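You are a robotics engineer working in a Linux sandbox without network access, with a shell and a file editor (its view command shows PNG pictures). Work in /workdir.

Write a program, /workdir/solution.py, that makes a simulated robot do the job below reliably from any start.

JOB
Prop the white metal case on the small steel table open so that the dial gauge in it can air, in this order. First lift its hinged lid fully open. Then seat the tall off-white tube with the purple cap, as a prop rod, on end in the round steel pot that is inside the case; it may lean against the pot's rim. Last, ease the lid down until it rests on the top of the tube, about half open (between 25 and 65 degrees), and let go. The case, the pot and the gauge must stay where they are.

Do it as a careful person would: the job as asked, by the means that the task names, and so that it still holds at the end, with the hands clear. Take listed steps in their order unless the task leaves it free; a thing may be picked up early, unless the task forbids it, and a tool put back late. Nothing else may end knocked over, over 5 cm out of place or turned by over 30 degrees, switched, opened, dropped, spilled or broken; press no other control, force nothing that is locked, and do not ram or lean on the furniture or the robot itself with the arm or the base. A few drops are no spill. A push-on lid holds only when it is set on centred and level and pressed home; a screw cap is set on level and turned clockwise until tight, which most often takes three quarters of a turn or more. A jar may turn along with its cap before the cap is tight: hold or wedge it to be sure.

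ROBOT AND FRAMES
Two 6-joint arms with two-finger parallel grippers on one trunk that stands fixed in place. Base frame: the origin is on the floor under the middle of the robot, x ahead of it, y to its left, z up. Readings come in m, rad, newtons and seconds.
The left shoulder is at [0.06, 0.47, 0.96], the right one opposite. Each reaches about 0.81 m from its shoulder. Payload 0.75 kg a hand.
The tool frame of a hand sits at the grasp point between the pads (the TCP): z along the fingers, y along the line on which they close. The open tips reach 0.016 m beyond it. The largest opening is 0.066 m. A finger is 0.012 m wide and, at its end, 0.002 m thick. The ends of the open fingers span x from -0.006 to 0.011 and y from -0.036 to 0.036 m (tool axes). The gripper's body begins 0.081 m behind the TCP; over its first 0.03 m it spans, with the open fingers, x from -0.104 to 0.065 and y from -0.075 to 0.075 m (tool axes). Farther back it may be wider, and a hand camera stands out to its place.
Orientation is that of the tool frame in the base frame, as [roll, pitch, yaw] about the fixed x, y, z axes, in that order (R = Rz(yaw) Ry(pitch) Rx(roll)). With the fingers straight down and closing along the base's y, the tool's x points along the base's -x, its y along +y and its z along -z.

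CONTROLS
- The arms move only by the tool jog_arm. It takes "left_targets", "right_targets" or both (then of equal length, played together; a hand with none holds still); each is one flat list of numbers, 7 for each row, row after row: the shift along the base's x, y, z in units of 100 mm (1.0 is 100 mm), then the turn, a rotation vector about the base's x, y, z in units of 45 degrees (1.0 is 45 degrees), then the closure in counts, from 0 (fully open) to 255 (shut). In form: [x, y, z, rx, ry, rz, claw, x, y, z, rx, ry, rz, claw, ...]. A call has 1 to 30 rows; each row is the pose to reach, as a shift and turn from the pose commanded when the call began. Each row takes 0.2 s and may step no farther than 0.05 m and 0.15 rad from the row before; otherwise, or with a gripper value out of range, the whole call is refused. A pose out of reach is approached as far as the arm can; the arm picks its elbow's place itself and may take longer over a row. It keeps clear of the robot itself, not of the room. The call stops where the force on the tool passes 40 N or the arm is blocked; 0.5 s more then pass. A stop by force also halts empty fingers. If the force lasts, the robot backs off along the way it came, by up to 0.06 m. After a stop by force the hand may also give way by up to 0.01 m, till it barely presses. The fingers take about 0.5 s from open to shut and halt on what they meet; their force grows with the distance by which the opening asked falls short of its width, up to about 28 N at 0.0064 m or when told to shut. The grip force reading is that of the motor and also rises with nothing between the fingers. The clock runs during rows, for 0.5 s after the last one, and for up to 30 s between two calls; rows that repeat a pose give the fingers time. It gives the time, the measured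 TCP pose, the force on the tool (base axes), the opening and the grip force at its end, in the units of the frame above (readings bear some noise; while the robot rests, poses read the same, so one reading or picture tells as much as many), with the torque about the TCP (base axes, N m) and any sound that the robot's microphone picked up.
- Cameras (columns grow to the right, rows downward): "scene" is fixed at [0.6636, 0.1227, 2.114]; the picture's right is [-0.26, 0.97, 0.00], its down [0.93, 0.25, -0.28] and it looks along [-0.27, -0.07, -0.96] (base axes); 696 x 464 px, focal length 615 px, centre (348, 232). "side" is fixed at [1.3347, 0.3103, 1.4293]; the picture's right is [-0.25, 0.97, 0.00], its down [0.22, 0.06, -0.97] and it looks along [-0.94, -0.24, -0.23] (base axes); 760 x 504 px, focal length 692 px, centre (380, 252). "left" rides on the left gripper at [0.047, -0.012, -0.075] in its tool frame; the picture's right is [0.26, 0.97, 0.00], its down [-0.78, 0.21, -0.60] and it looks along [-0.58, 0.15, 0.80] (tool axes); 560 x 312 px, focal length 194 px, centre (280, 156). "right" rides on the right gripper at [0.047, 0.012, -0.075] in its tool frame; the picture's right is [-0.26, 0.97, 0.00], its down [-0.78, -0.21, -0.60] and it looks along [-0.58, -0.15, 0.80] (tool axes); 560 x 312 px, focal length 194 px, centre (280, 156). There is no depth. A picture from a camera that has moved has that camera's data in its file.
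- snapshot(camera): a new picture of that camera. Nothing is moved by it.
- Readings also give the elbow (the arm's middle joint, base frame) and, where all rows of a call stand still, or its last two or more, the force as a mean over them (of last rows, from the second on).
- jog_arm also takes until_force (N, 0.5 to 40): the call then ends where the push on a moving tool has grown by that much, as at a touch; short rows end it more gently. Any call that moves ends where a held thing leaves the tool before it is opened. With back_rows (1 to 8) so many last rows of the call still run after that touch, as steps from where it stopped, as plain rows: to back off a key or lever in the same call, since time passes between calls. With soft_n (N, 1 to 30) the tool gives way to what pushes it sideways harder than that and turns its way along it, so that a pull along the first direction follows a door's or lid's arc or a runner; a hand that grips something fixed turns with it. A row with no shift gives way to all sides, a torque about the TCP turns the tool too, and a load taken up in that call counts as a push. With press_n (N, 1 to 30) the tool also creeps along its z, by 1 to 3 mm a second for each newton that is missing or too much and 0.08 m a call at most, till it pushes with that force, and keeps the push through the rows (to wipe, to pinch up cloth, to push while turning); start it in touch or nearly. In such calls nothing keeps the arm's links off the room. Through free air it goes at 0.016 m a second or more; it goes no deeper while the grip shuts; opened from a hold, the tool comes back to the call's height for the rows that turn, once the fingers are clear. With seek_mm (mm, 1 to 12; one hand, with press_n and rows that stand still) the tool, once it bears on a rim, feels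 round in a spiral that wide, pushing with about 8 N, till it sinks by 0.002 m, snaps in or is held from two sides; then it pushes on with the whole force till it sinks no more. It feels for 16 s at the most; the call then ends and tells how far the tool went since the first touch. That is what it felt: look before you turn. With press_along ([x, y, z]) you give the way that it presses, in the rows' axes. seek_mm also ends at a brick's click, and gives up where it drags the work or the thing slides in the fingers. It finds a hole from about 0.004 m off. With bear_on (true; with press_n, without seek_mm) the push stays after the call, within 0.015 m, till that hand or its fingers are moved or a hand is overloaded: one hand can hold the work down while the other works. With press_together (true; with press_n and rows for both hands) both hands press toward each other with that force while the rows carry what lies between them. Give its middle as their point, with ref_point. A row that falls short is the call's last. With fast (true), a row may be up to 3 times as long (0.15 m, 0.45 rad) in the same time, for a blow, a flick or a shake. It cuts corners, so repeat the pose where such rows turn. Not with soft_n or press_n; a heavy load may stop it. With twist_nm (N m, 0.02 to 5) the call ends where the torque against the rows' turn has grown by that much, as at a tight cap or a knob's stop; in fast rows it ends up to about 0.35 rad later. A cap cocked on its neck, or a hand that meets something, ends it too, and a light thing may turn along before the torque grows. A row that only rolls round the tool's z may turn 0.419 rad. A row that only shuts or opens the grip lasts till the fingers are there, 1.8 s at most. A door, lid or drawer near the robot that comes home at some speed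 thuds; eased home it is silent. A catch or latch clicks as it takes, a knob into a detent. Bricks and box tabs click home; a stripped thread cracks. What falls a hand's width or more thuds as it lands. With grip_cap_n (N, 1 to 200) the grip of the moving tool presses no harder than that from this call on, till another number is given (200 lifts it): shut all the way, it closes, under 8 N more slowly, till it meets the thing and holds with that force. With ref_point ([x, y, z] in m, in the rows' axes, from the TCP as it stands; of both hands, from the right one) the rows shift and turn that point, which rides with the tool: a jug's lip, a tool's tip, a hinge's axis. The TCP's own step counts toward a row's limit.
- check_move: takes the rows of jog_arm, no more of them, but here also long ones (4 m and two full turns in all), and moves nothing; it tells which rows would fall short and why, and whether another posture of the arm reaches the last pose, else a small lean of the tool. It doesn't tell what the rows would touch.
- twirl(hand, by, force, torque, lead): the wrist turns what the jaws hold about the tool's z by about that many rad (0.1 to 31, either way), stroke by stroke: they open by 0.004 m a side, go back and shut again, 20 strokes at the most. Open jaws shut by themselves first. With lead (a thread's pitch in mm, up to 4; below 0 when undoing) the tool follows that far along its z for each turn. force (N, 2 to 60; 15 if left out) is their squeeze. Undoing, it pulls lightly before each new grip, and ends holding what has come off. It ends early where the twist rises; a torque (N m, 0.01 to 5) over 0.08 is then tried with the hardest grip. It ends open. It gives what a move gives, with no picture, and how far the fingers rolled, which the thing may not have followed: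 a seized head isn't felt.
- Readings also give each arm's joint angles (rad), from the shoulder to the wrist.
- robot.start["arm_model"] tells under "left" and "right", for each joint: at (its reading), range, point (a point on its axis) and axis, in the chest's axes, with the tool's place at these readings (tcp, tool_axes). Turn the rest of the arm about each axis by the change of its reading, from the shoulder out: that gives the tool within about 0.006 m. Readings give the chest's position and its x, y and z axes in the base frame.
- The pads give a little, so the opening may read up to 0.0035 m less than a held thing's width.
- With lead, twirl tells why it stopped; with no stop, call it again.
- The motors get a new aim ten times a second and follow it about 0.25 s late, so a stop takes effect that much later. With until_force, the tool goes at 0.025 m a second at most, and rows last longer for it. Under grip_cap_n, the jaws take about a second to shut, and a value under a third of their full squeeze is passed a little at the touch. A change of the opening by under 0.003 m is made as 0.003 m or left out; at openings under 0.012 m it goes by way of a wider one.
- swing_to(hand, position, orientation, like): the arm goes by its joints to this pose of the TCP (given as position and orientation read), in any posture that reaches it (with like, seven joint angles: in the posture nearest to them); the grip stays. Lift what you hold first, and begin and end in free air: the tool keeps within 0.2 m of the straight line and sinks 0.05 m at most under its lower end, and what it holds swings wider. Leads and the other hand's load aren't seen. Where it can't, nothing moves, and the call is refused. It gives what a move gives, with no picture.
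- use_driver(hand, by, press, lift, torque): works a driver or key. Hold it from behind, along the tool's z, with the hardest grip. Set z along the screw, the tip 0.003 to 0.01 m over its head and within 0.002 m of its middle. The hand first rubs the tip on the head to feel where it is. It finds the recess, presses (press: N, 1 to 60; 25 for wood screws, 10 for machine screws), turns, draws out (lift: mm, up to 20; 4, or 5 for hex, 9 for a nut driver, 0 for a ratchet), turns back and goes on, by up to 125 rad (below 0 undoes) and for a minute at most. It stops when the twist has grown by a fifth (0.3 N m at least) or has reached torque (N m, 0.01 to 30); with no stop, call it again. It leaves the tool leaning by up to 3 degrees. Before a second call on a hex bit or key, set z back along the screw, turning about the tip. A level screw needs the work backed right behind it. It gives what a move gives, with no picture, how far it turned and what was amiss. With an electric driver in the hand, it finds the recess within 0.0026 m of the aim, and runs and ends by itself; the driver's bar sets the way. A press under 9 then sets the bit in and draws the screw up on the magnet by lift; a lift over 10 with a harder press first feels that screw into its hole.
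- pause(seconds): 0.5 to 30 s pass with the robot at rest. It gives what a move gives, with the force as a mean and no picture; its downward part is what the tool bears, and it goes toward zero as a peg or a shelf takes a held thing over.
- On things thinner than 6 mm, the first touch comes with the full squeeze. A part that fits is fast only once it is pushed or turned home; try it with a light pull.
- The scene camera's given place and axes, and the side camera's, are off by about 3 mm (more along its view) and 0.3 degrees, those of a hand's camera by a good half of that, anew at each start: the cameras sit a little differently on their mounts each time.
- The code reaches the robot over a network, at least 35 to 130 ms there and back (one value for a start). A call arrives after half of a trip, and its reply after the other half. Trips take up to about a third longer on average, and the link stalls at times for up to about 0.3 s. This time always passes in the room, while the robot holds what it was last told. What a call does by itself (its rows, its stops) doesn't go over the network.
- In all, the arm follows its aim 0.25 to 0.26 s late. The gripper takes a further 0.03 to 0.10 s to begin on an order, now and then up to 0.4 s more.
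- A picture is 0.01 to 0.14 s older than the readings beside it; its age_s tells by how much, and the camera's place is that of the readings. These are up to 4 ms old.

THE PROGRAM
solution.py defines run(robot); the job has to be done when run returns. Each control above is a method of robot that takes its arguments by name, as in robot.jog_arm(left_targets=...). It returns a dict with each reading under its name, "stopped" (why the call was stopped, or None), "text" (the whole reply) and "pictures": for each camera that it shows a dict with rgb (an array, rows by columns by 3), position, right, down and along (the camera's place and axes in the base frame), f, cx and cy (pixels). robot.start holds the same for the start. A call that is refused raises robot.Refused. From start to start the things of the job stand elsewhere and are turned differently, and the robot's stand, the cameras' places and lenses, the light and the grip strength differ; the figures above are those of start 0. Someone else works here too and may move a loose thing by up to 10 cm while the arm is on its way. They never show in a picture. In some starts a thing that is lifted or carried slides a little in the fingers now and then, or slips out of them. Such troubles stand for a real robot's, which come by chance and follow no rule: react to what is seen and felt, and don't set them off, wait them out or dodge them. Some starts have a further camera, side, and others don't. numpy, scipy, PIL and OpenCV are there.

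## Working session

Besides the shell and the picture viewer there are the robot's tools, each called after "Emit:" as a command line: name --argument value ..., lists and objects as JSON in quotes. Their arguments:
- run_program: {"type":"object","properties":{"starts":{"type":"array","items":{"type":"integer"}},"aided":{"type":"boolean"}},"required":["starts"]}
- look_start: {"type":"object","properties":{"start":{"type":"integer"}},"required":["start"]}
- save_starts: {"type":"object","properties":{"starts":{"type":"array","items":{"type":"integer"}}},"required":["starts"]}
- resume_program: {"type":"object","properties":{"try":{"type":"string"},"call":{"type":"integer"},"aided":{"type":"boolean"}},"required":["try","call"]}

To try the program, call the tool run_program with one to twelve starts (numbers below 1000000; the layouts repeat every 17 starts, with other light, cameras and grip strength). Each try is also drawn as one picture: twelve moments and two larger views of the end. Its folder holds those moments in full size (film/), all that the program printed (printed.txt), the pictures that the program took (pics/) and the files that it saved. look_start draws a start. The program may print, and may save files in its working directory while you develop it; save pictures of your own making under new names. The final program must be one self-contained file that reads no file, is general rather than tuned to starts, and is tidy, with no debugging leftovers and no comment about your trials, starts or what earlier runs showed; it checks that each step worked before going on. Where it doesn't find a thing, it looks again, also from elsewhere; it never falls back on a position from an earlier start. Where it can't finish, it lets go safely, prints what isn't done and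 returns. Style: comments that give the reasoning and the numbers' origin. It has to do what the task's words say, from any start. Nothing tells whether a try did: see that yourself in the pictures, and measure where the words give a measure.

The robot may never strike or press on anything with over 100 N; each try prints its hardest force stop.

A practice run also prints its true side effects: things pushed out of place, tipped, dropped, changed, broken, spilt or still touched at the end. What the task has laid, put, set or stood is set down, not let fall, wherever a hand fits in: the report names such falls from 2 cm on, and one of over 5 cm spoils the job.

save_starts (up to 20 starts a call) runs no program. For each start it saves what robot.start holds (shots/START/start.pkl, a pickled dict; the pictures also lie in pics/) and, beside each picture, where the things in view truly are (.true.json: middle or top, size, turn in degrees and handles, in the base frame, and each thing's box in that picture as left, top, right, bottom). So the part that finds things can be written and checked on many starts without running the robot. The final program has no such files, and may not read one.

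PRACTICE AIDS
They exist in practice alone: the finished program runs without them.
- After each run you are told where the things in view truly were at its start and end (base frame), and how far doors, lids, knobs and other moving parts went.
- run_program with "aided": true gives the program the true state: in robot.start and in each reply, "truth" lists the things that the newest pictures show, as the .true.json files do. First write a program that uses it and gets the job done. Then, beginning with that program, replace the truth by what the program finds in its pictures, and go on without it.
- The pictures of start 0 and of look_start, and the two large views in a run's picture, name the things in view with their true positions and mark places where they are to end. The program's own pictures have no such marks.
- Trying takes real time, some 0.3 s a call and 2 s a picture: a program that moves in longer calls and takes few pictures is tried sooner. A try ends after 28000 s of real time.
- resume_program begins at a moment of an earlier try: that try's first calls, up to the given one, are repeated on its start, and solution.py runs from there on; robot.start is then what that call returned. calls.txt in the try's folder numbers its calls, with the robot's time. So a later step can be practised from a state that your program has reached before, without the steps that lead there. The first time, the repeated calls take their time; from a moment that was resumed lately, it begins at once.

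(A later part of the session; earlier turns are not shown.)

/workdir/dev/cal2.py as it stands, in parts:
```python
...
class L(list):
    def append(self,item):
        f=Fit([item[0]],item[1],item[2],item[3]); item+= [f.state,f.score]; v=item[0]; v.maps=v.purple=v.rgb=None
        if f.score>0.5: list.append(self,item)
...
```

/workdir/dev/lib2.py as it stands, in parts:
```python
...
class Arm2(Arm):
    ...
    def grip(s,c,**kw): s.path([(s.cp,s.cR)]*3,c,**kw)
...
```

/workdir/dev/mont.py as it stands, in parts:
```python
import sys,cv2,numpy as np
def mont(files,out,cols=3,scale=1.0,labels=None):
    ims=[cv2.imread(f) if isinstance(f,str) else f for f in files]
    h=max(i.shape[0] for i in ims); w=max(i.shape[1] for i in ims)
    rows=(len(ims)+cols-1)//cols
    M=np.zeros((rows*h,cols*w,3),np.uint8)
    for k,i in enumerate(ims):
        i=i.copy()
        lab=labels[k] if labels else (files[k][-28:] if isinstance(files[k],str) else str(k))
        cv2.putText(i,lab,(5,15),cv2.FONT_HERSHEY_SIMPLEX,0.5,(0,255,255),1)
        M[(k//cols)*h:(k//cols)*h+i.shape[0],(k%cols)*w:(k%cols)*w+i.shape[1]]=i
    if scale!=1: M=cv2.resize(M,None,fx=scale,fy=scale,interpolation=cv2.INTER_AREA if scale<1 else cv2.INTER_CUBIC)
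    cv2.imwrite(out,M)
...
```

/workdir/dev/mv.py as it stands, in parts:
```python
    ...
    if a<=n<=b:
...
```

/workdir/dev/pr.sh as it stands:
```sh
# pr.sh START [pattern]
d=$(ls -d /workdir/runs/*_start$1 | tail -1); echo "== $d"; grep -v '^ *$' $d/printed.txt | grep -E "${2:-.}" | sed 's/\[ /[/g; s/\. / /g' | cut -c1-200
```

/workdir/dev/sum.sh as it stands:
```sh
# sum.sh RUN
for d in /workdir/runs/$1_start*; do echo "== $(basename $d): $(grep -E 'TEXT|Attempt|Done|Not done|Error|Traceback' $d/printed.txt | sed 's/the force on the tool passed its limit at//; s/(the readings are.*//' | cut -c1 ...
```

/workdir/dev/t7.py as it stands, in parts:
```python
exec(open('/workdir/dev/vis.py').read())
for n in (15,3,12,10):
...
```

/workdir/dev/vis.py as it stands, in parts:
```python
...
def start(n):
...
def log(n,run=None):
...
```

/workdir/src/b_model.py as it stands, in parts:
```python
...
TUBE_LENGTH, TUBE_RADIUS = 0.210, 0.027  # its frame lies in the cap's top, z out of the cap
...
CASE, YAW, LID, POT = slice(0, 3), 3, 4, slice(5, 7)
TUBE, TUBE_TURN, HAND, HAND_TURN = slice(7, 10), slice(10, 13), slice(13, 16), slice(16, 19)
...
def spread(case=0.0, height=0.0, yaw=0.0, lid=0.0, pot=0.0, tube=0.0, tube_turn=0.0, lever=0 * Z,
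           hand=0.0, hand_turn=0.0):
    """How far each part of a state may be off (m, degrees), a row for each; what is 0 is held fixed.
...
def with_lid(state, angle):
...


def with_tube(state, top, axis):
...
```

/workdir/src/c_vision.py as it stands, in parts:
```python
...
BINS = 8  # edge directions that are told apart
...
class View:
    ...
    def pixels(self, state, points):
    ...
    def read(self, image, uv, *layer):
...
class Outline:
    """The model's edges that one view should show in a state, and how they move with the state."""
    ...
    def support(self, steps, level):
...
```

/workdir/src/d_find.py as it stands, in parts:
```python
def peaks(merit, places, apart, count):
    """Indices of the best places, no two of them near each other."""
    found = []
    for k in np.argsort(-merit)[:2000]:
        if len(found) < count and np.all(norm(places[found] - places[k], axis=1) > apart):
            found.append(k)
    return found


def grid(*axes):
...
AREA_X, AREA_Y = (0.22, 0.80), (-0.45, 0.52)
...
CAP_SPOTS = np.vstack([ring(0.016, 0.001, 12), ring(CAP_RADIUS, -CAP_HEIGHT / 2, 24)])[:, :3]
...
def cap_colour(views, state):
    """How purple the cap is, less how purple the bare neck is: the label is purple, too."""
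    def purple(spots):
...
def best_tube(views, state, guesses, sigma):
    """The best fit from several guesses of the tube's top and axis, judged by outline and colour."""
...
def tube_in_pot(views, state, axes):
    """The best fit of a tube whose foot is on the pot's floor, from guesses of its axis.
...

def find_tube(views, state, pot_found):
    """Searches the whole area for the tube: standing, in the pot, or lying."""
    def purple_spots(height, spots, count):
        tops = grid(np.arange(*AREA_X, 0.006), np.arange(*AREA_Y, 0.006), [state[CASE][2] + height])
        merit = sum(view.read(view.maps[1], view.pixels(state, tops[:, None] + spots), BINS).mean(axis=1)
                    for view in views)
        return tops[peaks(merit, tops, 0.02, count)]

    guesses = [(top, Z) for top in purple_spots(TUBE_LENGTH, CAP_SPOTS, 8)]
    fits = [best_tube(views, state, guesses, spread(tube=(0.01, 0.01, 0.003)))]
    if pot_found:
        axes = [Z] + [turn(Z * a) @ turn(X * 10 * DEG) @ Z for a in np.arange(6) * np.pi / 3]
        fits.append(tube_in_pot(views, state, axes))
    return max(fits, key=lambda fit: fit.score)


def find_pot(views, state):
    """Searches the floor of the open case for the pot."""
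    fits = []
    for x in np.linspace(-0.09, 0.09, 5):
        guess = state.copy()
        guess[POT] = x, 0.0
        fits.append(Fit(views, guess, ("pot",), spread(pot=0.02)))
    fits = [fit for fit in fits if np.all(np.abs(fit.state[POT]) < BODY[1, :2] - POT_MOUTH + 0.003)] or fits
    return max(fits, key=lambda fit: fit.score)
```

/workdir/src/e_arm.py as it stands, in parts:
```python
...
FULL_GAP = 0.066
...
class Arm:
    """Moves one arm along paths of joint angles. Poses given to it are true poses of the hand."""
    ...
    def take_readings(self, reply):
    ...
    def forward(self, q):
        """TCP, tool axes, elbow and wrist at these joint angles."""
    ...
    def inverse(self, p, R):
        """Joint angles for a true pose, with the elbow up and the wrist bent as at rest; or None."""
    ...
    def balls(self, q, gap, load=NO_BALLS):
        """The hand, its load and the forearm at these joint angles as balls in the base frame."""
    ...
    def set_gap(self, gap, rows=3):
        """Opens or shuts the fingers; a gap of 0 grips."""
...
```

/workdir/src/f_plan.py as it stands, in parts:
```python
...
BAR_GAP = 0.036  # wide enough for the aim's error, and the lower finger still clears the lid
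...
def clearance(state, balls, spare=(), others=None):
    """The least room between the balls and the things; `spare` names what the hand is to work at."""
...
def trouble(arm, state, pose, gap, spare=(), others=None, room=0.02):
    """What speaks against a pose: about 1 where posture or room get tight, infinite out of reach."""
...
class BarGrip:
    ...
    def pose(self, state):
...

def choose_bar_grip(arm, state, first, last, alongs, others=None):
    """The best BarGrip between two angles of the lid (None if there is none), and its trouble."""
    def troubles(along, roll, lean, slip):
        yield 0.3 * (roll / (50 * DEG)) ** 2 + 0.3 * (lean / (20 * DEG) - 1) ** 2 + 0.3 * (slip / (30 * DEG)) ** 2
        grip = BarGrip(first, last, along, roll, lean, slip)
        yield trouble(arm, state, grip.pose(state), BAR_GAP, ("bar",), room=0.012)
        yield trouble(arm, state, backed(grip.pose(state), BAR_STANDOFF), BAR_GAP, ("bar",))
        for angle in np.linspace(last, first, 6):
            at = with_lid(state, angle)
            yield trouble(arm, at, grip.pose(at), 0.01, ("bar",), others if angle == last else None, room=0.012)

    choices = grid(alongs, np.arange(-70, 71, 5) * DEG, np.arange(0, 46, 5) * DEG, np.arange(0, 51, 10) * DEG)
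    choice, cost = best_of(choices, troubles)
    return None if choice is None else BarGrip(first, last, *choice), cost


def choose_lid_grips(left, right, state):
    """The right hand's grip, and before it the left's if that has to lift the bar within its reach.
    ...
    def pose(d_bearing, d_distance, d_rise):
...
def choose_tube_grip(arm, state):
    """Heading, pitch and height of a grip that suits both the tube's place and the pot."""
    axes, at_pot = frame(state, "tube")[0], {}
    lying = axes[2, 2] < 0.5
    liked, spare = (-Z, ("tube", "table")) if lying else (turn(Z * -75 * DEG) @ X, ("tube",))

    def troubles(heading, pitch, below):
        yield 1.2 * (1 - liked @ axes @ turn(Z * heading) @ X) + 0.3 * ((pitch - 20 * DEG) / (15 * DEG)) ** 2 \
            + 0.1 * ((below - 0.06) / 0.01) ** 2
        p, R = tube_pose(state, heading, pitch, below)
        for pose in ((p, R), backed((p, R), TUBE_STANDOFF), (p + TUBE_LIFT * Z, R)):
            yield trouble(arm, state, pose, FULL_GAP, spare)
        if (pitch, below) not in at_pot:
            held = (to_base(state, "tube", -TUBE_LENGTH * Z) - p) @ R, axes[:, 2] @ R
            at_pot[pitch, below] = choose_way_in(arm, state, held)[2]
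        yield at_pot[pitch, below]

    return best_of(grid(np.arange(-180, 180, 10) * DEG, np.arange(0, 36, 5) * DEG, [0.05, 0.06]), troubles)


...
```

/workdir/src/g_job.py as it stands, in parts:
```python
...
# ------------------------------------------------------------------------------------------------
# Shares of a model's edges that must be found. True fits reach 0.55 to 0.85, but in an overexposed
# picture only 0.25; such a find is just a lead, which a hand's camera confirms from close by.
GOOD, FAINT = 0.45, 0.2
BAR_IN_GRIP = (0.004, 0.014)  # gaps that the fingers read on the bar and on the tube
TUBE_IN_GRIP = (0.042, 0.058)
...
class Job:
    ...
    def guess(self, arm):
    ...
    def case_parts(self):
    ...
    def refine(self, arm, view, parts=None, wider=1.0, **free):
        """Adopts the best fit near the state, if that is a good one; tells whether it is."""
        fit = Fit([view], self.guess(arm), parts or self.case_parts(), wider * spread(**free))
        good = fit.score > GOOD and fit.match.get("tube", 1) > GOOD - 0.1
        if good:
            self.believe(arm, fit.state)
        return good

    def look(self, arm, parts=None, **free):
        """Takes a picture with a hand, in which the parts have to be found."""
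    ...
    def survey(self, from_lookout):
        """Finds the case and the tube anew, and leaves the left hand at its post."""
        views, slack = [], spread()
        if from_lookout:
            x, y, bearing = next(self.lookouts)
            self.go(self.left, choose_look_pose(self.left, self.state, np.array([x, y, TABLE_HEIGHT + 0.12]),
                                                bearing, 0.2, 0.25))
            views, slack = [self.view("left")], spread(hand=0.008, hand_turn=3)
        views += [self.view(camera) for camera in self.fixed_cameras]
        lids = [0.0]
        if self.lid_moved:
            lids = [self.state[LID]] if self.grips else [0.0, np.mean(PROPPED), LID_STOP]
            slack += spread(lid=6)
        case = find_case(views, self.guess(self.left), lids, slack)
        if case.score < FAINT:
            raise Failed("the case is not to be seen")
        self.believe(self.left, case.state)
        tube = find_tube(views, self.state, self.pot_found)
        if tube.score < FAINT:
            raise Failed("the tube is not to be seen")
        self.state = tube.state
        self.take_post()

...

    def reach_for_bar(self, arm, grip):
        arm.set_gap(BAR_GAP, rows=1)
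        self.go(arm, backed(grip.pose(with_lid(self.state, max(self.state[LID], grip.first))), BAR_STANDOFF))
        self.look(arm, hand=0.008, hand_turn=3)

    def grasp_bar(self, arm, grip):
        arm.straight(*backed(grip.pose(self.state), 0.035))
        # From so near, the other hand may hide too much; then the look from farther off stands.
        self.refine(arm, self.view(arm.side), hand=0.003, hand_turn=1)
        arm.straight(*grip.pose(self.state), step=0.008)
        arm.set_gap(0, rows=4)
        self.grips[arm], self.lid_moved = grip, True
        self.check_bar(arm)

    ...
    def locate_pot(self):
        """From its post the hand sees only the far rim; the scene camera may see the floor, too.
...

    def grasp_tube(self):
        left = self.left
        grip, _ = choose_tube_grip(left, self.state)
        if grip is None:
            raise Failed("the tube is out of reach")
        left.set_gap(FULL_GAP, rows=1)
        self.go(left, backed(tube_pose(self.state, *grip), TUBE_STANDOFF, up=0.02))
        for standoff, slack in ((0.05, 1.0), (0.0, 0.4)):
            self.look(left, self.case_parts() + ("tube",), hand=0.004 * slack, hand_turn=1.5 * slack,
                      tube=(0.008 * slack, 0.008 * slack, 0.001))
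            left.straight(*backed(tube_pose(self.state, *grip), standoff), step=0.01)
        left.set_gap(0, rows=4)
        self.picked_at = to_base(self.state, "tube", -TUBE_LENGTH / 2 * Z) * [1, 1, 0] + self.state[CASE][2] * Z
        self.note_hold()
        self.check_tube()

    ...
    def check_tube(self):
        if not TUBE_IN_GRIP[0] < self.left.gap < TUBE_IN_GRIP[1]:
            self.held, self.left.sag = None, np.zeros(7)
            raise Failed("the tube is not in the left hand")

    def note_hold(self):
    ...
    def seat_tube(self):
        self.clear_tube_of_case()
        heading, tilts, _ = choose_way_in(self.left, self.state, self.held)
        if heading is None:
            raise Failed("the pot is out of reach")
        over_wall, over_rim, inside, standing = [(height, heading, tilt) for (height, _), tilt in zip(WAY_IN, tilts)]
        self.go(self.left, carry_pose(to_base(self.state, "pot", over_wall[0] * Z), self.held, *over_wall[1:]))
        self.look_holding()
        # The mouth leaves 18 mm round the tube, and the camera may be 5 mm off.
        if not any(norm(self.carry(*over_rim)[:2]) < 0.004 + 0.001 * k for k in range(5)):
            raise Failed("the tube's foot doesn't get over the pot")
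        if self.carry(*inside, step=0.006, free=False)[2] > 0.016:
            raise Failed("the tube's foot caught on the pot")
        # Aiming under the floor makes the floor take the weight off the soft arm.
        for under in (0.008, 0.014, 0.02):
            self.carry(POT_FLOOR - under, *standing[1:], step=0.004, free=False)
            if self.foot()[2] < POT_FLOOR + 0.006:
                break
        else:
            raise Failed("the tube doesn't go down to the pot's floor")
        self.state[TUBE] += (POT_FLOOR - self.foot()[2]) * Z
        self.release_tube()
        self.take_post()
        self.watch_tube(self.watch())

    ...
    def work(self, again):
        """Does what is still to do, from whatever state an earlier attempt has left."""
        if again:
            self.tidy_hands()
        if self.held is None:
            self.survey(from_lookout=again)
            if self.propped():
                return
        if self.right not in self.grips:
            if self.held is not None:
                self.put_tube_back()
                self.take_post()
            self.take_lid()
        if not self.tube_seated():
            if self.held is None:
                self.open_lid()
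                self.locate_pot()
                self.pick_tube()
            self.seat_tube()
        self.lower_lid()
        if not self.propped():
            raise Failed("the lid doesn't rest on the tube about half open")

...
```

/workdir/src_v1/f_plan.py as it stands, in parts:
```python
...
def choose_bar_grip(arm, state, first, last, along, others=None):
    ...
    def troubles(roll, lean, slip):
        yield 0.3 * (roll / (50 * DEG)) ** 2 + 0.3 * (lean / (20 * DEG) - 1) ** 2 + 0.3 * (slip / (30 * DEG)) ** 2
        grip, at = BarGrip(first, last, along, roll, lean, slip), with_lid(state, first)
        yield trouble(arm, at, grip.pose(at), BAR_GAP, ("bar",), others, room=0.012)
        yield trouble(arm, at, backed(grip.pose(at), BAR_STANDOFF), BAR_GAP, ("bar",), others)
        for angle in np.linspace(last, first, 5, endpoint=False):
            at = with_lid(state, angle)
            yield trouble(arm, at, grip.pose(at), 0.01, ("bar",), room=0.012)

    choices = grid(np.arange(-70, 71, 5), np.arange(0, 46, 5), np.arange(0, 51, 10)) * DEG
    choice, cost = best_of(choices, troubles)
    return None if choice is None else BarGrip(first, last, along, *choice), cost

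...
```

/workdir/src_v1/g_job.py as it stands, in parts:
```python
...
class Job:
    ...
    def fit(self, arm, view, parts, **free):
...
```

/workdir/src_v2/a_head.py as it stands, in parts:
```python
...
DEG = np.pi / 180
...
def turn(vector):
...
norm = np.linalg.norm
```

```bash
cd /workdir; sh dev/sum.sh 015; sh dev/pr.sh 32 | tail -22; for s in 2 4 5 6 7 8 9 13 14 17 28 32; do echo $s $(grep -E 'look_holdi.*(dt|mid)\[' runs/015_start$s/printed.txt | head -1 | cut -c1-70); done
```

```text
== 015_start13: Done: the lid rests on the tube at 42 degrees.| lid 42.4 piv [0 2 0] mid [1 25 2] tilt 12
== 015_start14: Done: the lid rests on the tube at 44 degrees.| lid 44.3 piv [-1 -6 0] mid [-3 23 2] tilt 9
== 015_start17: Done: the lid rests on the tube at 42 degrees.| lid 42.4 piv [6 0 0] mid [-7 24 3] tilt 13
== 015_start2: Done: the lid rests on the tube at 44 degrees.| lid 44.2 piv [3 2 0] mid [0 23 2] tilt 9
== 015_start28: Done: the lid rests on the tube at 44 degrees.| lid 44.5 piv [4 1 0] mid [2 22 2] tilt 8
== 015_start32:   TEXT 32 seat_tube ['stopped in row 6 (left hand):  40 N |Done: the lid rests on the tube at 48 degrees.| lid 47.7 piv [-1 0 0] mid [-1 18 2] tilt 6
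== 015_start4: Done: the lid rests on the tube at 41 degrees.| lid 42.2 piv [1 -1 0] mid [1 25 2] tilt 13
== 015_start5: Done: the lid rests on the tube at 42 degrees.| lid 42.9 piv [2 3 0] mid [-4 25 3] tilt 12
== 015_start6: Done: the lid rests on the tube at 43 degrees.| lid 43.9 piv [3 -4 0] mid [-3 23 1] tilt 10
== 015_start7: Done: the lid rests on the tube at 42 degrees.| lid 42.9 piv [-1 -3 0] mid [0 25 2] tilt 11
== 015_start8: Done: the lid rests on the tube at 43 degrees.| lid 43.1 piv [2 1 0] mid [2 24 1] tilt 11
== 015_start9: Done: the lid rests on the tube at 43 degrees.| lid 43.1 piv [3 0 0] mid [1 25 2] tilt 12
 52 watch l 0.75 LID 77.5 d[0 0] rm[1 -1 1] g8.4 | lid 77.3 piv [1 0 0] mid [-2 6 0] tilt 0
 54 watch l 0.74 LID 59.8 d[0 0] rm[2 -3 4] g8.4 | lid 60.1 piv [1 0 0] mid [-2 6 0] tilt 0
 56 watch l 0.74 LID 57.2 d[0 0] rm[1 -3 6] g8.4 | lid 57.4 piv [1 0 0] mid [-2 6 0] tilt 0
 56 watch_tube l 0.63 mid[-2 4 0] foot[-1 2 12] tilt[-1 -1] lm[-5 1 -4] g66.0 | lid 57.4 piv [1 0 0] mid [-2 6 0] tilt 0
 58 watch l 0.72 LID 55.3 d[0 0] rm[1 -3 5] g8.4 | lid 55.5 piv [1 0 0] mid [-2 7 0] tilt 1
 58 watch_tube l 0.63 mid[-1 6 0] foot[0 3 12] tilt[-2 -1] lm[-5 1 -4] g66.0 | lid 55.5 piv [1 0 0] mid [-2 7 0] tilt 1
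 60 watch l 0.73 LID 53.2 d[0 0] rm[1 -4 5] g8.4 | lid 53.5 piv [1 0 0] mid [-2 10 1] tilt 2
 60 watch_tube l 0.63 mid[-2 8 0] foot[-1 3 12] tilt[-3 -1] lm[-5 1 -4] g66.0 | lid 53.5 piv [1 0 0] mid [-2 10 1] tilt 2
 62 watch l 0.73 LID 51.2 d[0 0] rm[1 -5 4] g8.4 | lid 51.4 piv [1 0 0] mid [-2 13 1] tilt 3
 62 watch_tube l 0.61 mid[-1 11 1] foot[1 2 13] tilt[-5 -1] lm[-5 1 -4] g66.0 | lid 51.4 piv [1 0 0] mid [-2 13 1] tilt 3
 64 watch l 0.73 LID 48.6 d[0 0] rm[2 -5 3] g8.4 | lid 48.8 piv [1 0 0] mid [-2 17 2] tilt 5
 64 watch_tube l 0.61 mid[-2 15 2] foot[0 3 15] tilt[-7 -1] lm[-5 1 -4] g66.0 | lid 48.8 piv [1 0 0] mid [-2 17 2] tilt 5
 66 watch l 0.74 LID 46.4 d[0 0] rm[2 -5 3] g8.4 | lid 46.6 piv [1 0 0] mid [-3 20 2] tilt 7
 66 watch_tube l 0.61 mid[-2 19 2] foot[0 3 16] tilt[-9 -1] lm[-5 1 -4] g66.0 | lid 46.6 piv [1 0 0] mid [-3 20 2] tilt 7
 68 watch l 0.76 LID 44.2 d[0 0] rm[2 -6 2] g8.4 | lid 44.3 piv [1 0 0] mid [-1 23 2] tilt 9
 68 watch_tube l 0.60 mid[-2 22 4] foot[1 1 18] tilt[-12 -2] lm[-5 1 -4] g66.0 | lid 44.3 piv [1 0 0] mid [-1 23 2] tilt 9
 70 watch l 0.75 LID 43.6 d[0 1] rm[3 -6 5] g8.4 | lid 44.0 piv [1 2 2] mid [-1 24 1] tilt 10
 70 watch_tube l 0.61 mid[-2 24 4] foot[1 1 19] tilt[-13 -2] lm[-5 1 -4] g66.0 | lid 44.0 piv [1 2 2] mid [-1 24 1] tilt 10
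 74 watch l 0.74 LID 47.6 d[-2 -1] rm[-5 1 16] g36.2 | lid 47.7 piv [-1 0 0] mid [-1 18 2] tilt 6
 74 watch_tube l 0.61 mid[-1 15 2] foot[1 -1 15] tilt[-9 -1] lm[-5 1 -4] g66.0 | lid 47.7 piv [-1 0 0] mid [-1 18 2] tilt 6
Done: the lid rests on the tube at 48 degrees.
real time 261
2 31 look_holdi l 0.50 dt[1 2 -7] terr[-3 4 2] lm[-2 1 -8] g49.6 | lid
4 31 look_holdi l 0.60 dt[1 0 2] terr[0 4 6] lm[-2 -1 -8] g50.5 | lid 1
5 31 look_holdi l 0.66 dt[2 2 0] terr[1 1 3] lm[3 -1 -18] g49.9 | lid 1
6 31 look_holdi l 0.62 dt[2 0 1] terr[-2 6 8] lm[2 -1 -16] g49.3 | lid
7 31 look_holdi l 0.68 dt[0 0 1] terr[0 -1 5] lm[-1 0 -15] g49.7 | lid
8 31 look_holdi l 0.62 dt[4 1 1] terr[5 -1 5] lm[1 0 -8] g50.4 | lid 98
9 31 look_holdi l 0.69 dt[1 -1 0] terr[1 -6 -1] lm[1 0 -15] g49.0 | lid
13 31 look_holdi l 0.72 dt[-1 0 0] terr[3 -1 7] lm[1 -1 -14] g50.0 | lid
14 31 look_holdi l 0.59 dt[1 0 -1] terr[2 -5 8] lm[1 -2 -17] g50.4 | lid
17 31 look_holdi l 0.71 dt[0 1 0] terr[1 -3 0] lm[2 -2 -20] g49.5 | lid
28 31 look_holdi l 0.54 dt[7 0 2] terr[6 -1 3] lm[-1 -2 -19] g49.9 | lid
32 31 look_holdi l 0.69 dt[-3 0 1] terr[-5 0 4] lm[5 -4 -23] g50.0 | lid
```

```bash
cd /workdir && python dev/mv.py 32 right 63 74; python - <<'E'
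import pickle,numpy as np
np.set_printoptions(precision=3,suppress=True,linewidth=200)
for n,who,kw,r in pickle.load(open('/workdir/runs/015_start32/moves.pkl','rb')):
    if n in (69,71,72): print(n,np.array(kw['right_targets']).reshape(-1,7)*[100,100,100,45,45,45,1])
E
for s in 2 4 5 6 7 8 9 13 14 17 28 32; do echo "-- $s"; grep -E ' watch ' runs/015_start$s/printed.txt | tail -3 | cut -c1-130; done
```

```text
63 move_lid 5 t110.7 [ 0.47  -0.18   1.184] F [-8. -9. -8.] q [ 0.34 -0.02  0.    1.63  1.13  0.84  0.07] g 0.0084 
65 move_lid 5 t112.8 [ 0.47  -0.177  1.182] F [-12. -10. -12.] q [ 0.36 -0.02  0.    1.61  1.07  0.83  0.11] g 0.0084 
67 move_lid 5 t115.0 [ 0.471 -0.173  1.179] F [-13. -12. -12.] q [ 0.38 -0.01  0.    1.58  0.99  0.83  0.16] g 0.0084 
69 move_lid 5 t117.2 [ 0.471 -0.169  1.18 ] F [-12. -10. -11.] q [ 0.4  -0.    0.    1.56  0.93  0.82  0.21] g 0.0084 
71 release_bar 3 t119.1 [ 0.467 -0.162  1.183] F [-6. -3. -6.] q [ 0.42 -0.    0.    1.55  0.93  0.82  0.22] g 0.0362 
72 release_bar 13 t122.3 [ 0.412 -0.261  1.243] F [13.  4.  6.] q [ 0.16 -0.25  0.    1.62  0.99  1.13  0.18] g 0.0362 
73 lower_lid 0 t125.9 [ 0.411 -0.261  1.243] F [11.  5.  5.] q [ 0.16 -0.25  0.    1.62  0.99  1.13  0.18] g 0.0362 
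69 [[ -0.009   0.904  -0.442  -0.438  -0.017  -0.013 255.   ]
 [ -0.017   1.806  -0.892  -0.876  -0.035  -0.027 255.   ]
 [ -0.026   2.704  -1.349  -1.315  -0.052  -0.04  255.   ]
 [ -0.034   3.6    -1.814  -1.753  -0.069  -0.053 255.   ]
 [ -0.043   4.493  -2.286  -2.191  -0.086  -0.067 255.   ]]
71 [[  0.   0.   0.   0.   0.   0. 116.]
 [  0.   0.   0.   0.   0.   0. 116.]
 [  0.   0.   0.   0.   0.   0. 116.]]
72 [[ -13.065  -11.027   17.366    0.838   -1.206    0.313  116.   ]
 [ -17.214  -18.584   21.202    0.826   -1.279    0.365  116.   ]
 [ -21.364  -26.132   25.037    0.813   -1.351    0.417  116.   ]
 [ -25.517  -33.671   28.871    0.798   -1.425    0.47   116.   ]
 [ -29.671  -41.2     32.705    0.782   -1.498    0.523  116.   ]
 [ -33.825  -48.719   36.538    0.764   -1.572    0.577  116.   ]
 [ -37.981  -56.227   40.37     0.745   -1.647    0.631  116.   ]
 [ -42.137  -63.724   44.201    0.724   -1.722    0.685  116.   ]
 [ -46.292  -71.21    48.031    0.7     -1.797    0.739  116.   ]
 [ -50.447  -78.683   51.86     0.675   -1.872    0.794  116.   ]
 [ -54.6    -86.144   55.687    0.648   -1.947    0.849  116.   ]
 [ -58.752  -93.591   59.513    0.618   -2.023    0.905  116.   ]
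 [ -62.9   -101.025   63.337    0.586   -2.098    0.96   116.   ]]
-- 2
 63 watch l 0.75 LID 43.8 d[0 1] rm[0 1 4] g7.6 | lid 44.2 piv [1 0 0] mid [0 24 1] tilt 9
 65 watch l 0.75 LID 43.8 d[2 2] rm[2 -1 6] g7.4 | lid 44.1 piv [3 2 0] mid [0 23 1] tilt 9
 69 watch l 0.77 LID 43.9 d[0 -1] rm[2 -1 8] g36.4 | lid 44.2 piv [3 2 0] mid [0 23 2] tilt 9
-- 4
 67 watch l 0.74 LID 41.9 d[0 0] rm[0 -1 6] g8.1 | lid 42.4 piv [0 -1 0] mid [2 25 2] tilt 12
 69 watch l 0.75 LID 41.5 d[0 0] rm[1 -4 9] g8.1 | lid 42.3 piv [1 -1 0] mid [1 25 2] tilt 12
 73 watch l 0.77 LID 41.4 d[0 0] rm[-1 0 9] g36.0 | lid 42.2 piv [1 -1 0] mid [1 25 2] tilt 13
-- 5
 69 watch l 0.77 LID 42.3 d[1 1] rm[2 0 1] g8.3 | lid 42.9 piv [1 1 0] mid [-4 25 3] tilt 12
 71 watch l 0.77 LID 42.0 d[1 2] rm[3 -2 2] g8.3 | lid 42.8 piv [2 3 1] mid [-4 25 2] tilt 13
 75 watch l 0.79 LID 42.2 d[0 0] rm[0 2 8] g36.1 | lid 42.9 piv [2 3 0] mid [-4 25 3] tilt 12
-- 6
 67 watch l 0.77 LID 43.9 d[0 0] rm[-3 2 4] g8.1 | lid 44.6 piv [2 -4 0] mid [-4 23 1] tilt 9
 69 watch l 0.76 LID 43.2 d[1 0] rm[-2 0 5] g8.1 | lid 43.9 piv [2 -4 0] mid [-4 23 1] tilt 10
 73 watch l 0.78 LID 43.3 d[0 0] rm[3 -2 4] g36.0 | lid 43.9 piv [3 -4 0] mid [-3 23 1] tilt 10
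-- 7
 75 watch l 0.71 LID 42.2 d[1 0] rm[-2 -2 1] g7.3 | lid 43.0 piv [-2 -4 0] mid [0 24 1] tilt 11
 77 watch l 0.70 LID 42.0 d[1 1] rm[-1 -5 3] g7.2 | lid 42.9 piv [-1 -3 0] mid [0 25 2] tilt 11
 81 watch l 0.71 LID 42.0 d[0 0] rm[-2 -1 4] g36.1 | lid 42.9 piv [-1 -3 0] mid [0 25 2] tilt 11
-- 8
 69 watch l 0.78 LID 43.2 d[0 0] rm[-3 2 0] g8.2 | lid 43.6 piv [0 -1 0] mid [2 23 1] tilt 10
 71 watch l 0.78 LID 42.7 d[2 1] rm[-1 1 1] g8.2 | lid 43.1 piv [2 1 0] mid [2 24 1] tilt 11
 75 watch l 0.80 LID 42.7 d[0 0] rm[1 1 6] g36.2 | lid 43.1 piv [2 1 0] mid [2 24 1] tilt 11
-- 9
 69 watch l 0.75 LID 43.8 d[1 1] rm[0 0 -3] g7.2 | lid 44.0 piv [1 -1 0] mid [2 23 2] tilt 11
 71 watch l 0.76 LID 42.7 d[2 1] rm[1 -2 -3] g7.2 | lid 43.2 piv [3 0 0] mid [1 25 2] tilt 12
 75 watch l 0.78 LID 42.7 d[0 0] rm[1 0 7] g36.4 | lid 43.1 piv [3 0 0] mid [1 25 2] tilt 12
-- 13
 69 watch l 0.78 LID 41.9 d[0 0] rm[0 -1 -1] g9.0 | lid 42.3 piv [0 1 0] mid [1 25 2] tilt 12
 71 watch l 0.79 LID 41.8 d[1 2] rm[0 -2 0] g9.0 | lid 42.2 piv [0 2 1] mid [1 26 2] tilt 13
 75 watch l 0.79 LID 42.1 d[-1 -1] rm[-2 0 5] g36.0 | lid 42.4 piv [0 2 0] mid [1 25 2] tilt 12
-- 14
 67 watch l 0.77 LID 44.5 d[0 0] rm[-2 2 -1] g6.3 | lid 44.6 piv [-3 -6 0] mid [-3 23 1] tilt 9
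 69 watch l 0.79 LID 44.2 d[2 1] rm[-1 -1 0] g6.3 | lid 44.3 piv [-1 -6 0] mid [-3 22 2] tilt 9
 73 watch l 0.81 LID 44.3 d[0 0] rm[0 0 4] g36.3 | lid 44.3 piv [-1 -6 0] mid [-3 23 2] tilt 9
-- 17
 67 watch l 0.77 LID 42.8 d[0 0] rm[0 3 -2] g11.5 | lid 43.2 piv [4 -1 0] mid [-7 23 3] tilt 13
 69 watch l 0.77 LID 42.0 d[1 1] rm[1 1 -1] g11.5 | lid 42.4 piv [6 0 0] mid [-7 24 3] tilt 13
 73 watch l 0.80 LID 42.0 d[0 0] rm[2 1 9] g35.5 | lid 42.4 piv [6 0 0] mid [-7 24 3] tilt 13
-- 28
 61 watch l 0.71 LID 44.3 d[0 0] rm[1 3 2] g8.4 | lid 44.6 piv [3 0 0] mid [2 23 2] tilt 8
 63 watch l 0.70 LID 44.3 d[2 1] rm[3 0 4] g8.4 | lid 44.5 piv [4 1 0] mid [2 23 2] tilt 8
 67 watch l 0.70 LID 44.4 d[0 0] rm[-1 0 7] g36.4 | lid 44.5 piv [4 1 0] mid [2 22 2] tilt 8
-- 32
 68 watch l 0.76 LID 44.2 d[0 0] rm[2 -6 2] g8.4 | lid 44.3 piv [1 0 0] mid [-1 23 2] tilt 9
 70 watch l 0.75 LID 43.6 d[0 1] rm[3 -6 5] g8.4 | lid 44.0 piv [1 2 2] mid [-1 24 1] tilt 10
 74 watch l 0.74 LID 47.6 d[-2 -1] rm[-5 1 16] g36.2 | lid 47.7 piv [-1 0 0] mid [-1 18 2] tilt 6
```

```bash
cd /workdir && cat > dev/lead.py <<'E'
exec(open('/workdir/dev/vis.py').read())
import os
rows=[]
for d in sorted(glob.glob('/workdir/runs/01[45]_start*')):
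    n=int(d.split('start')[1]); st,_=start(n%17)
    M=pickle.load(open(d+'/moves.pkl','rb'))
    for side in ('left','right'):
        arm=Arm(types.SimpleNamespace(start=st),side)
        r0=M[0][3]; p,R=arm.p,arm.R
        if side=='right': arm.take_readings(r0); p,R=arm.p,arm.R
        qprev=arm.q.copy(); way=np.zeros(7)
        for k,who,kw,r in M:
            if side+'_targets' not in kw: continue
            if r['stopped']: break
            T=np.array(kw[side+'_targets']).reshape(-1,7)
            qs=[arm.inverse(p+t[:3]*0.1,turn(t[3:6]*45*DEG)@R) for t in T]
            p,R=p+T[-1,:3]*0.1,turn(T[-1,3:6]*45*DEG)@R
            if any(q is None for q in qs): continue
            arm.take_readings(r); Q=np.array([qprev]+qs); qprev=qs[-1]
            # travel since last reversal of the command
            run=np.zeros(7)
            for j in range(7):
                e=Q[-1,j]; hi=e-Q[:,j].min(); lo=Q[:,j].max()-e
                dd=np.diff(Q[:,j]); sg=0;tot=0
                for x in dd[::-1]:
                    if abs(x)<3e-4: continue
                    if sg==0: sg=np.sign(x)
                    if np.sign(x)!=sg: break
                    tot+=x
                run[j]=tot
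            if who in ('take_post','reach_for_bar','grasp_bar','release_bar','release_tube','grasp_tube') and arm.gap>0.03 and not 0.04<arm.gap<0.06 and len(T)>4:
                P,_,el,wr=arm.forward(arm.q)
                rows.append((n,side=='right',who=='release_bar',norm((wr-arm.shoulder)[:2]),norm((P-arm.shoulder)[:2]),*(qs[-1]-arm.q),*run))
A=np.array(rows,float); pickle.dump(A,open('/tmp/lead.pkl','wb')); print(A.shape)
import matplotlib; matplotlib.use('Agg'); import matplotlib.pyplot as plt
f,ax=plt.subplots(2,3,figsize=(15,9))
for i,j in enumerate((1,3,5)):
  for s in (0,1):
    m=A[:,1]==s
    for sg,c in ((1,'r'),(-1,'b')):
        k=m&(sg*A[:,12+j]>0.045); ax[s,i].scatter(A[k,3],A[k,5+j]*1e3,c=c,s=12+30*A[k,2])
    ax[s,i].set_title(f'{"LR"[s]} joint {j}'); ax[s,i].grid()
plt.tight_layout(); plt.savefig('/tmp/lead.png',dpi=75)
E
python dev/lead.py
```

```text
(167, 19)Traceback (most recent call last):
  File "/workdir/dev/lead.py", line 35, in <module>
    import matplotlib; matplotlib.use('Agg'); import matplotlib.pyplot as plt
    ^^^^^^^^^^^^^^^^^
ModuleNotFoundError: No module named 'matplotlib'
```

```bash
cd /workdir && python - <<'E'
import pickle,numpy as np
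np.set_printoptions(precision=1,suppress=True,linewidth=200)
A=pickle.load(open('/tmp/lead.pkl','rb'))
for j in (1,3,5):
  for s in (0,1):
    for sg in (1,-1):
        k=(A[:,1]==s)&(sg*A[:,12+j]>0.045)
        out=[]
        for lo,hi in ((0,.25),(.25,.32),(.32,.39),(.39,.46),(.46,.6)):
            m=k&(A[:,3]>=lo)&(A[:,3]<hi)
            out.append('%6.1f±%4.1f(%2d)'%(A[m,5+j].mean()*1e3,A[m,5+j].std()*1e3,m.sum()) if m.any() else ' '*15)
        print(j,'LR'[s],'%+d'%sg,*out)
k=(A[:,2]==1)&(A[:,1]==1); print(np.c_[A[k,0],A[k,3]*100,A[k,5:12]*1e3,A[k,12:]*10])
E
```

```text
1 L +1   11.8± 3.7( 4)    2.5±10.6(13)    2.7± 7.7( 9)    3.8± 2.5(27)    3.3± 1.3( 7)
1 L -1  -29.1± 3.0(17)  -31.8± 4.5( 9)  -34.1± 5.0(16)  -37.9± 4.1( 4)                
1 R +1                                    2.6± 2.7( 5)    1.4± 2.5(15)    1.4± 2.4( 9)
1 R -1                  -24.4± 3.8( 9)  -29.1± 3.9( 7)  -33.0± 3.6( 2)                
3 L +1   19.9± 5.3(14)   15.2± 5.8( 8)   10.8± 5.3(15)   11.7± 4.2(12)   -2.0± 0.0( 1)
3 L -1    8.0± 3.5( 7)    5.8± 7.6(14)   12.8± 3.3( 7)   -9.1± 6.6(12)  -13.3± 5.3( 6)
3 R +1                    7.7± 9.6( 8)    3.5± 5.3( 7)    2.9± 2.9( 2)                
3 R -1                                  -10.6± 6.1( 5)  -12.1± 4.7(13)  -18.9± 3.8( 8)
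5 L +1    0.6± 8.0( 4)    1.5±10.5( 5)    2.9±10.6(17)    3.6± 4.4(13)    4.0± 0.0( 1)
5 L -1  -26.1± 9.4(21)  -19.2±17.5(19)  -14.8±15.3(11)   -1.0± 5.6(18)    2.2± 5.6( 6)
5 R +1                    8.4±16.0( 9)   24.6± 3.9( 7)   23.6± 0.8( 2)    6.2± 0.0( 1)
5 R -1                                   -6.3± 4.7( 5)   -1.1±10.0(14)   -2.4± 0.0( 1)
[[  1.   36.7  -7.6 -31.5   0.    6.1  14.8  20.5 -21.5  -1.5  -3.    0.    3.7   1.    1.6  -1.4]
 [ 10.   39.1  -6.1 -29.5   0.    0.    7.2  22.8  -9.6  -1.2  -3.2   0.    4.5   1.4   1.6  -2. ]
 [ 12.   43.   -7.6 -36.6   0.    5.7  15.6  24.4 -19.4  -1.1  -3.3   0.    5.2   2.2   1.8  -2.8]
 [ 15.   28.5  -0.9 -24.2   0.   26.    0.2 -16.5 -10.4  -2.3  -2.7   0.   -0.    0.7   3.   -0.7]
 [ 16.   38.6 -12.6 -34.1   0.    6.6  -4.3  31.1   3.7  -1.1  -4.    0.    5.9   2.8   1.9  -3.1]
 [  3.   29.2 -14.3 -25.    0.    7.7  31.1  22.6 -29.7  -1.8  -3.8   0.    3.3   0.7   1.6  -0.8]
 [ 13.   28.4  -8.3 -24.6   0.    1.6  15.4  10.9  -6.7  -1.9  -2.6   0.    1.    0.1   2.3   0.1]
 [ 14.   34.3  -8.2 -24.3   0.   -7.8   0.3  20.8  -5.4  -1.7  -3.8   0.    4.3   1.3   1.6  -1.5]
 [ 17.   35.  -13.9 -30.8   0.    8.7   5.7  29.2  -8.2  -1.3  -4.    0.    5.1   2.4   1.3  -2.8]
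 [  2.   33.6  -9.3 -23.4   0.   -0.3  -1.8  24.5   3.5  -1.7  -2.8   0.    3.4  -0.3   1.7   0.1]
 [ 28.   31.  -12.9 -17.8   0.   -3.6  -3.5  24.1  -3.6  -1.5  -3.1   0.    3.3  -0.3   1.3   0.1]
 [ 32.   27.8   0.7 -23.5   0.   30.2  -4.2 -24.3  -7.6  -2.6  -2.8   0.    1.    0.6   3.   -0.5]
 [  4.   25.3 -10.8 -23.5   0.    3.8  22.6  15.4 -18.9  -1.7  -3.1   0.    1.5   0.    1.9   0.2]
 [  5.   34.4 -14.1 -27.    0.    6.6  19.3  24.6 -17.6  -1.4  -3.9   0.    4.5   1.6   1.3  -1.9]
 [  6.   35.5  -7.2 -32.5   0.    4.4  -3.6  21.4  -7.4  -1.2  -3.3   0.    3.9  -0.2   1.2  -1. ]
 [  7.   27.8 -10.6 -20.9   0.    1.7  24.1  13.6 -19.1  -2.   -2.3   0.    0.7   0.4   2.3  -0.2]
 [  8.   31.3  -9.7 -31.7   0.    9.4  20.4  17.2 -26.2  -1.6  -3.1   0.    2.7  -0.    1.5   0. ]
 [  9.   30.9  -7.9 -28.7   0.   10.6  18.3  12.1 -22.8  -1.8  -3.7   0.    3.6  -0.    1.6  -0.9]]
```

```bash
cd /workdir && cat > dev/p5.py <<'E'
exec(open('/workdir/dev/vis.py').read())
for n in range(17):
    st,s=start(n); rb=types.SimpleNamespace(start=st); L,R=Arm(rb,'left'),Arm(rb,'right')
    lift,g=choose_lid_grips(L,R,s); s[TUBE]=9
    at=with_lid(s,43*DEG); q=R.inverse(*g.pose(at))
    out=[clearance(at,R.balls(q,gap),('bar',))*1e3 for gap in (0.01,0.036,0.046,0.056,0.066)]
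    txt=''
    if lift:
        at=with_lid(s,lift.last); q=L.inverse(*lift.pose(at)); txt=np.round([clearance(at,L.balls(q,gap),('bar',))*1e3 for gap in (0.01,0.036,0.046,0.056,0.066)])
    print(n,np.round(np.array([g.first,g.roll,g.lean,g.slip])/DEG),np.round(out),txt)
E
python dev/p5.py
```

```text
0 [-0. 60. 30. 20.] [19.  9.  6.  2. -2.] 
1 [-0. 60. 20. 20.] [19.  9.  6.  2. -2.] 
2 [-0. 50. 20. 10.] [18.  9.  6.  2. -1.] 
3 [-0. 45. 15. 10.] [18. 10.  7.  4.  0.] 
4 [-0. 25. 25.  0.] [16. 11.  9.  7.  5.] 
5 [-0. 55. 30. 20.] [18.  9.  6.  3. -1.] 
6 [-0. 60. 25. 20.] [19.  9.  6.  2. -2.] 
7 [-0. 25. 20.  0.] [16. 11.  9.  7.  5.] 
8 [-0. 45. 20. 10.] [18. 10.  6.  3.  0.] 
9 [-0. 45. 25. 10.] [18.  9.  6.  3.  0.] 
10 [20. 60. 20. 20.] [20. 10.  6.  2. -2.] [11.  3.  2. -3. -7.]
11 [-0. 50. 20. 10.] [18.  9.  6.  2. -1.] 
12 [30. 60. 15. 20.] [20. 10.  6.  2. -2.] [11.  3.  2. -3. -7.]
13 [-0. 25. 25.  0.] [16. 11.  9.  7.  5.] 
14 [-0. 55. 30. 20.] [18.  9.  6.  3. -1.] 
15 [-0. 25. 25.  0.] [16. 11.  9.  7.  5.] 
16 [20. 60. 25. 20.] [20.  9.  6.  2. -2.] [ 7. -3. -5. -5. -8.]
```

```bash
cd /workdir && cat dev/mont.py; cat > dev/t8.py <<'E'
exec(open('/workdir/dev/vis.py').read())
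ims=[]
for n in (2,9,14):
    L=log(n,'015'); e=[e for e in L if e['who']=='grasp_tube'][0]; ims.append(e['pics'][0][0]['rgb'][...,::-1])
    e=[e for e in L if e['who']=='locate_pot'][0]; ims.append(cv2.resize(e['pics'][0][0]['rgb'][...,::-1],(468,312)))
cv2.imwrite('/tmp/a.png',np.vstack([np.hstack(ims[k:k+2]) for k in (0,2,4)]))
E
python dev/t8.py
```

```text
import sys,cv2,numpy as np
def mont(files,out,cols=3,scale=1.0,labels=None):
    ims=[cv2.imread(f) if isinstance(f,str) else f for f in files]
    h=max(i.shape[0] for i in ims); w=max(i.shape[1] for i in ims)
    rows=(len(ims)+cols-1)//cols
    M=np.zeros((rows*h,cols*w,3),np.uint8)
    for k,i in enumerate(ims):
        i=i.copy()
        lab=labels[k] if labels else (files[k][-28:] if isinstance(files[k],str) else str(k))
        cv2.putText(i,lab,(5,15),cv2.FONT_HERSHEY_SIMPLEX,0.5,(0,255,255),1)
        M[(k//cols)*h:(k//cols)*h+i.shape[0],(k%cols)*w:(k%cols)*w+i.shape[1]]=i
    if scale!=1: M=cv2.resize(M,None,fx=scale,fy=scale,interpolation=cv2.INTER_AREA if scale<1 else cv2.INTER_CUBIC)
    cv2.imwrite(out,M)
if __name__=='__main__':
    mont(sys.argv[4:],sys.argv[1],int(sys.argv[2]),float(sys.argv[3]))
```

View /tmp/a.png

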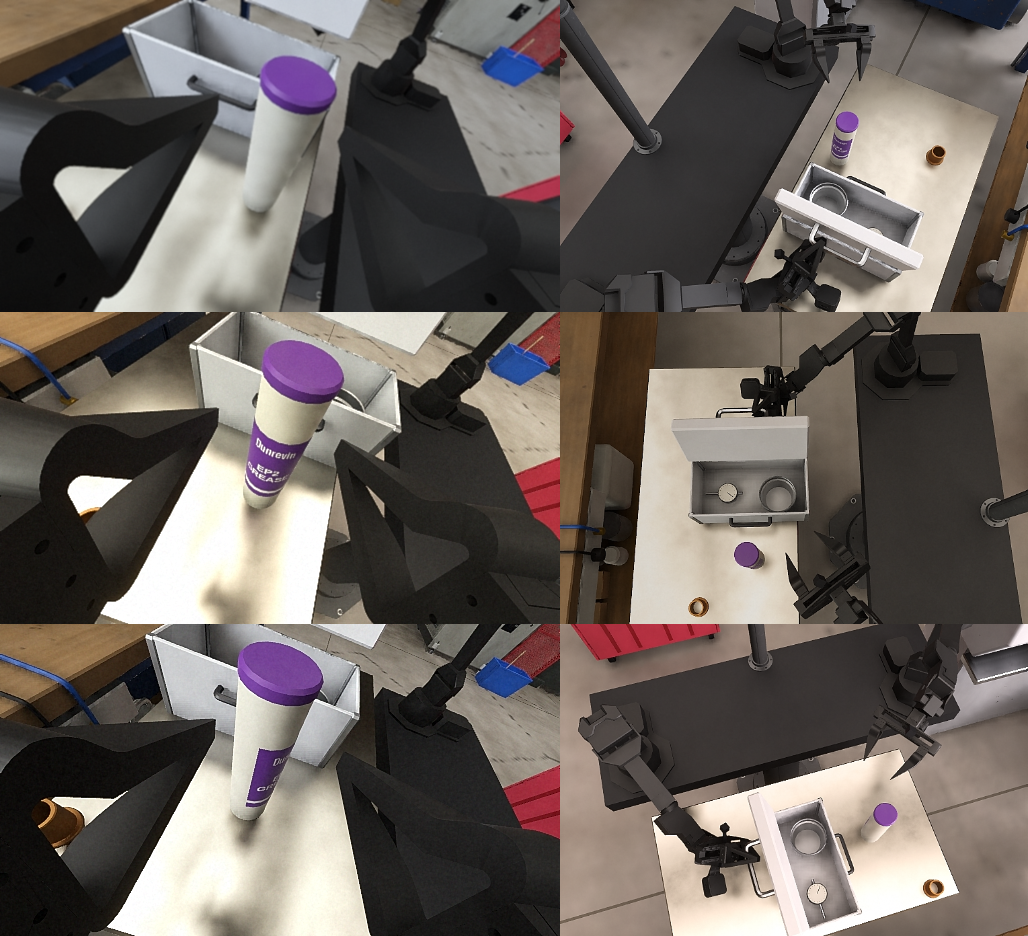

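```bash
cd /workdir && python - <<'E'
def sub(f,a,b,n=1):
    s=open(f).read(); assert s.count(a)==n,(f,a,s.count(a)); open(f,'w').write(s.replace(a,b))
s=open('src/d_find.py').read()
a=s.index('def find_tube('); b=s.index('def find_pot(')
s=s[:a]+'''def purple_spots(views, state, height, count):
    """The places at this height over the table where the views show the most purple."""
    tops = grid(np.arange(*AREA_X, 0.006), np.arange(*AREA_Y, 0.006), [state[CASE][2] + height])
    merit = sum(view.read(view.maps[1], view.pixels(state, tops[:, None] + CAP_SPOTS), BINS).mean(axis=1)
                for view in views)
    return tops[peaks(merit, tops, 0.02, count)]


def fallen_tube(views, state):
    """The best fit of a tube that lies on the table, or has its foot there and leans on something."""
    shifts, guesses, merit = grid(*[np.arange(-0.018, 0.019, 0.006)] * 2, [0.0]), [], []
    for tilt, count in ((90, 24), (65, 6), (45, 6), (30, 6), (15, 6)):
        axes = [turn(Z * heading * DEG) @ turn(Y * tilt * DEG) @ Z for heading in range(0, 360, 12)]
        height = TUBE_LENGTH * axes[0][2] + TUBE_RADIUS * axes[0][0]
        for top, axis in itertools.product(purple_spots(views, state, height, count), axes):
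            at = with_tube(state, top, axis)
            outlines = [Outline(view, at, ("tube",), spread(tube=1.0), True) for view in views]
            edges = sum(o.support(shifts, 0) for o in outlines) / (sum(o.weight.sum() for o in outlines) + 300)
            at[TUBE] += shifts[np.argmax(edges)]
            guesses.append((at[TUBE], axis))
            merit.append(edges.max() + 0.3 * cap_colour(views, at))
    ends = np.array([(*top, *(top - TUBE_LENGTH * axis)) for top, axis in guesses])
    return best_tube(views, state, [guesses[k] for k in peaks(np.array(merit), ends, 0.04, 10)],
                     spread(tube=(0.008, 0.008, 0.005), tube_turn=4))


def find_tube(views, state, pot_found):
    """Searches the whole area for the tube: standing on the table, in the pot, or else fallen."""
    standing = [(top, Z) for top in purple_spots(views, state, TUBE_LENGTH, 8)]
    fits = [best_tube(views, state, standing, spread(tube=(0.01, 0.01, 0.003)))]
    if pot_found:
        axes = [Z] + [turn(Z * a) @ turn(X * 10 * DEG) @ Z for a in np.arange(6) * np.pi / 3]
        fits.append(tube_in_pot(views, state, axes))
    if max(fit.score for fit in fits) < GOOD:
        fits.append(fallen_tube(views, state))
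    return max(fits, key=lambda fit: fit.score)


'''+s[b:]
s=s.replace('''def peaks(''','''# Shares of a model's edges that must be found. True fits reach 0.55 to 0.85, the white tube's a
# little less. In an overexposed picture they reach only 0.25; such a find is just a lead, which a
# hand's camera confirms from close by.
GOOD, FAIR, FAINT = 0.45, 0.35, 0.2


def peaks(''',1)
open('src/d_find.py','w').write(s)
sub('src/g_job.py','''# Shares of a model's edges that must be found. True fits reach 0.55 to 0.85, but in an overexposed
# picture only 0.25; such a find is just a lead, which a hand's camera confirms from close by.
GOOD, FAINT = 0.45, 0.2
''','')
s=open('src/g_job.py').read().replace('GOOD - 0.1','FAIR'); open('src/g_job.py','w').write(s)
sub('src/g_job.py','''    def grasp_tube(self):
''','''    def locate_tube(self):
        """It may have been moved meanwhile. If the arm hides it now, the look before the grasp tells."""
        views = [self.view(camera) for camera in self.fixed_cameras + ["left"]]
        tube = find_tube(views, self.guess(self.left), self.pot_found)
        if tube.score > GOOD:
            self.state = tube.state

    def grasp_tube(self):
''')
sub('src/g_job.py','''                self.locate_pot()
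''','''                self.locate_pot()
                self.locate_tube()
''')
sub('src/g_job.py','''            self.held, self.left.sag = None, np.zeros(7)
            raise''','''            self.held, self.left.sag = None, np.zeros(7)
            self.state = with_tube(self.state, self.picked_at + TUBE_LENGTH * Z, Z)  # till it is seen again
            raise''')
sub('src/g_job.py','''            self.look(left, self.case_parts() + ("tube",), hand=0.004 * slack, hand_turn=1.5 * slack,
                      tube=(0.008 * slack, 0.008 * slack, 0.001))
''','''            self.look(left, self.case_parts() + ("tube",), hand=0.004 * slack, hand_turn=1.5 * slack,
                      tube=(0.008 * slack, 0.008 * slack, 0.001 + 0.002 * fallen), tube_turn=3 * slack * fallen)
''')
sub('src/g_job.py','''        left.set_gap(FULL_GAP, rows=1)
''','''        fallen = self.state[TUBE_TURN].any()
        left.set_gap(FULL_GAP, rows=1)
''')
sub('src/f_plan.py','''            + 0.1 * ((below - 0.06) / 0.01) ** 2''','''            + 0.1 * ((below - (0.08 if lying else 0.06)) / 0.01) ** 2''')
sub('src/f_plan.py',"[0.05, 0.06]), troubles)","[0.05, 0.06, 0.08]), troubles)")
sub('src/f_plan.py','''            yield trouble(arm, at, grip.pose(at), 0.01, ("bar",), others if angle == last else None, room=0.012)
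''','''            yield trouble(arm, at, grip.pose(at), 0.01, ("bar",), room=0.012)
        if taker is not None:
            at = with_lid(state, last)
            yield trouble(arm, at, grip.pose(at), BAR_GAP, ("bar",), taker, room=0.012)
''')
sub('src/f_plan.py','''def choose_bar_grip(arm, state, first, last, alongs, others=None):
    """The best BarGrip between two angles of the lid (None if there is none), and its trouble."""''','''def choose_bar_grip(arm, state, first, last, alongs, taker=None):
    """The best BarGrip between two angles of the lid (None if there is none), and its trouble.
    `taker` is the arm, as balls, beside which the hand opens at the last angle."""''')
E
python dev/p5.py | grep -E '^(10|12|16|1|6) '
```

```text
1 [-0. 60. 20. 20.] [19.  9.  6.  2. -2.] 
6 [-0. 60. 25. 20.] [19.  9.  6.  2. -2.] 
10 [15. 60. 20. 20.] [19.  9.  6.  2. -2.] [19. 10.  6.  1. -3.]
12 [30. 60. 15. 20.] [20. 10.  6.  2. -2.] [15.  8.  4. -1. -5.]
16 [20. 60. 25. 20.] [20.  9.  6.  2. -2.] [13.  5.  3. -1. -6.]
```

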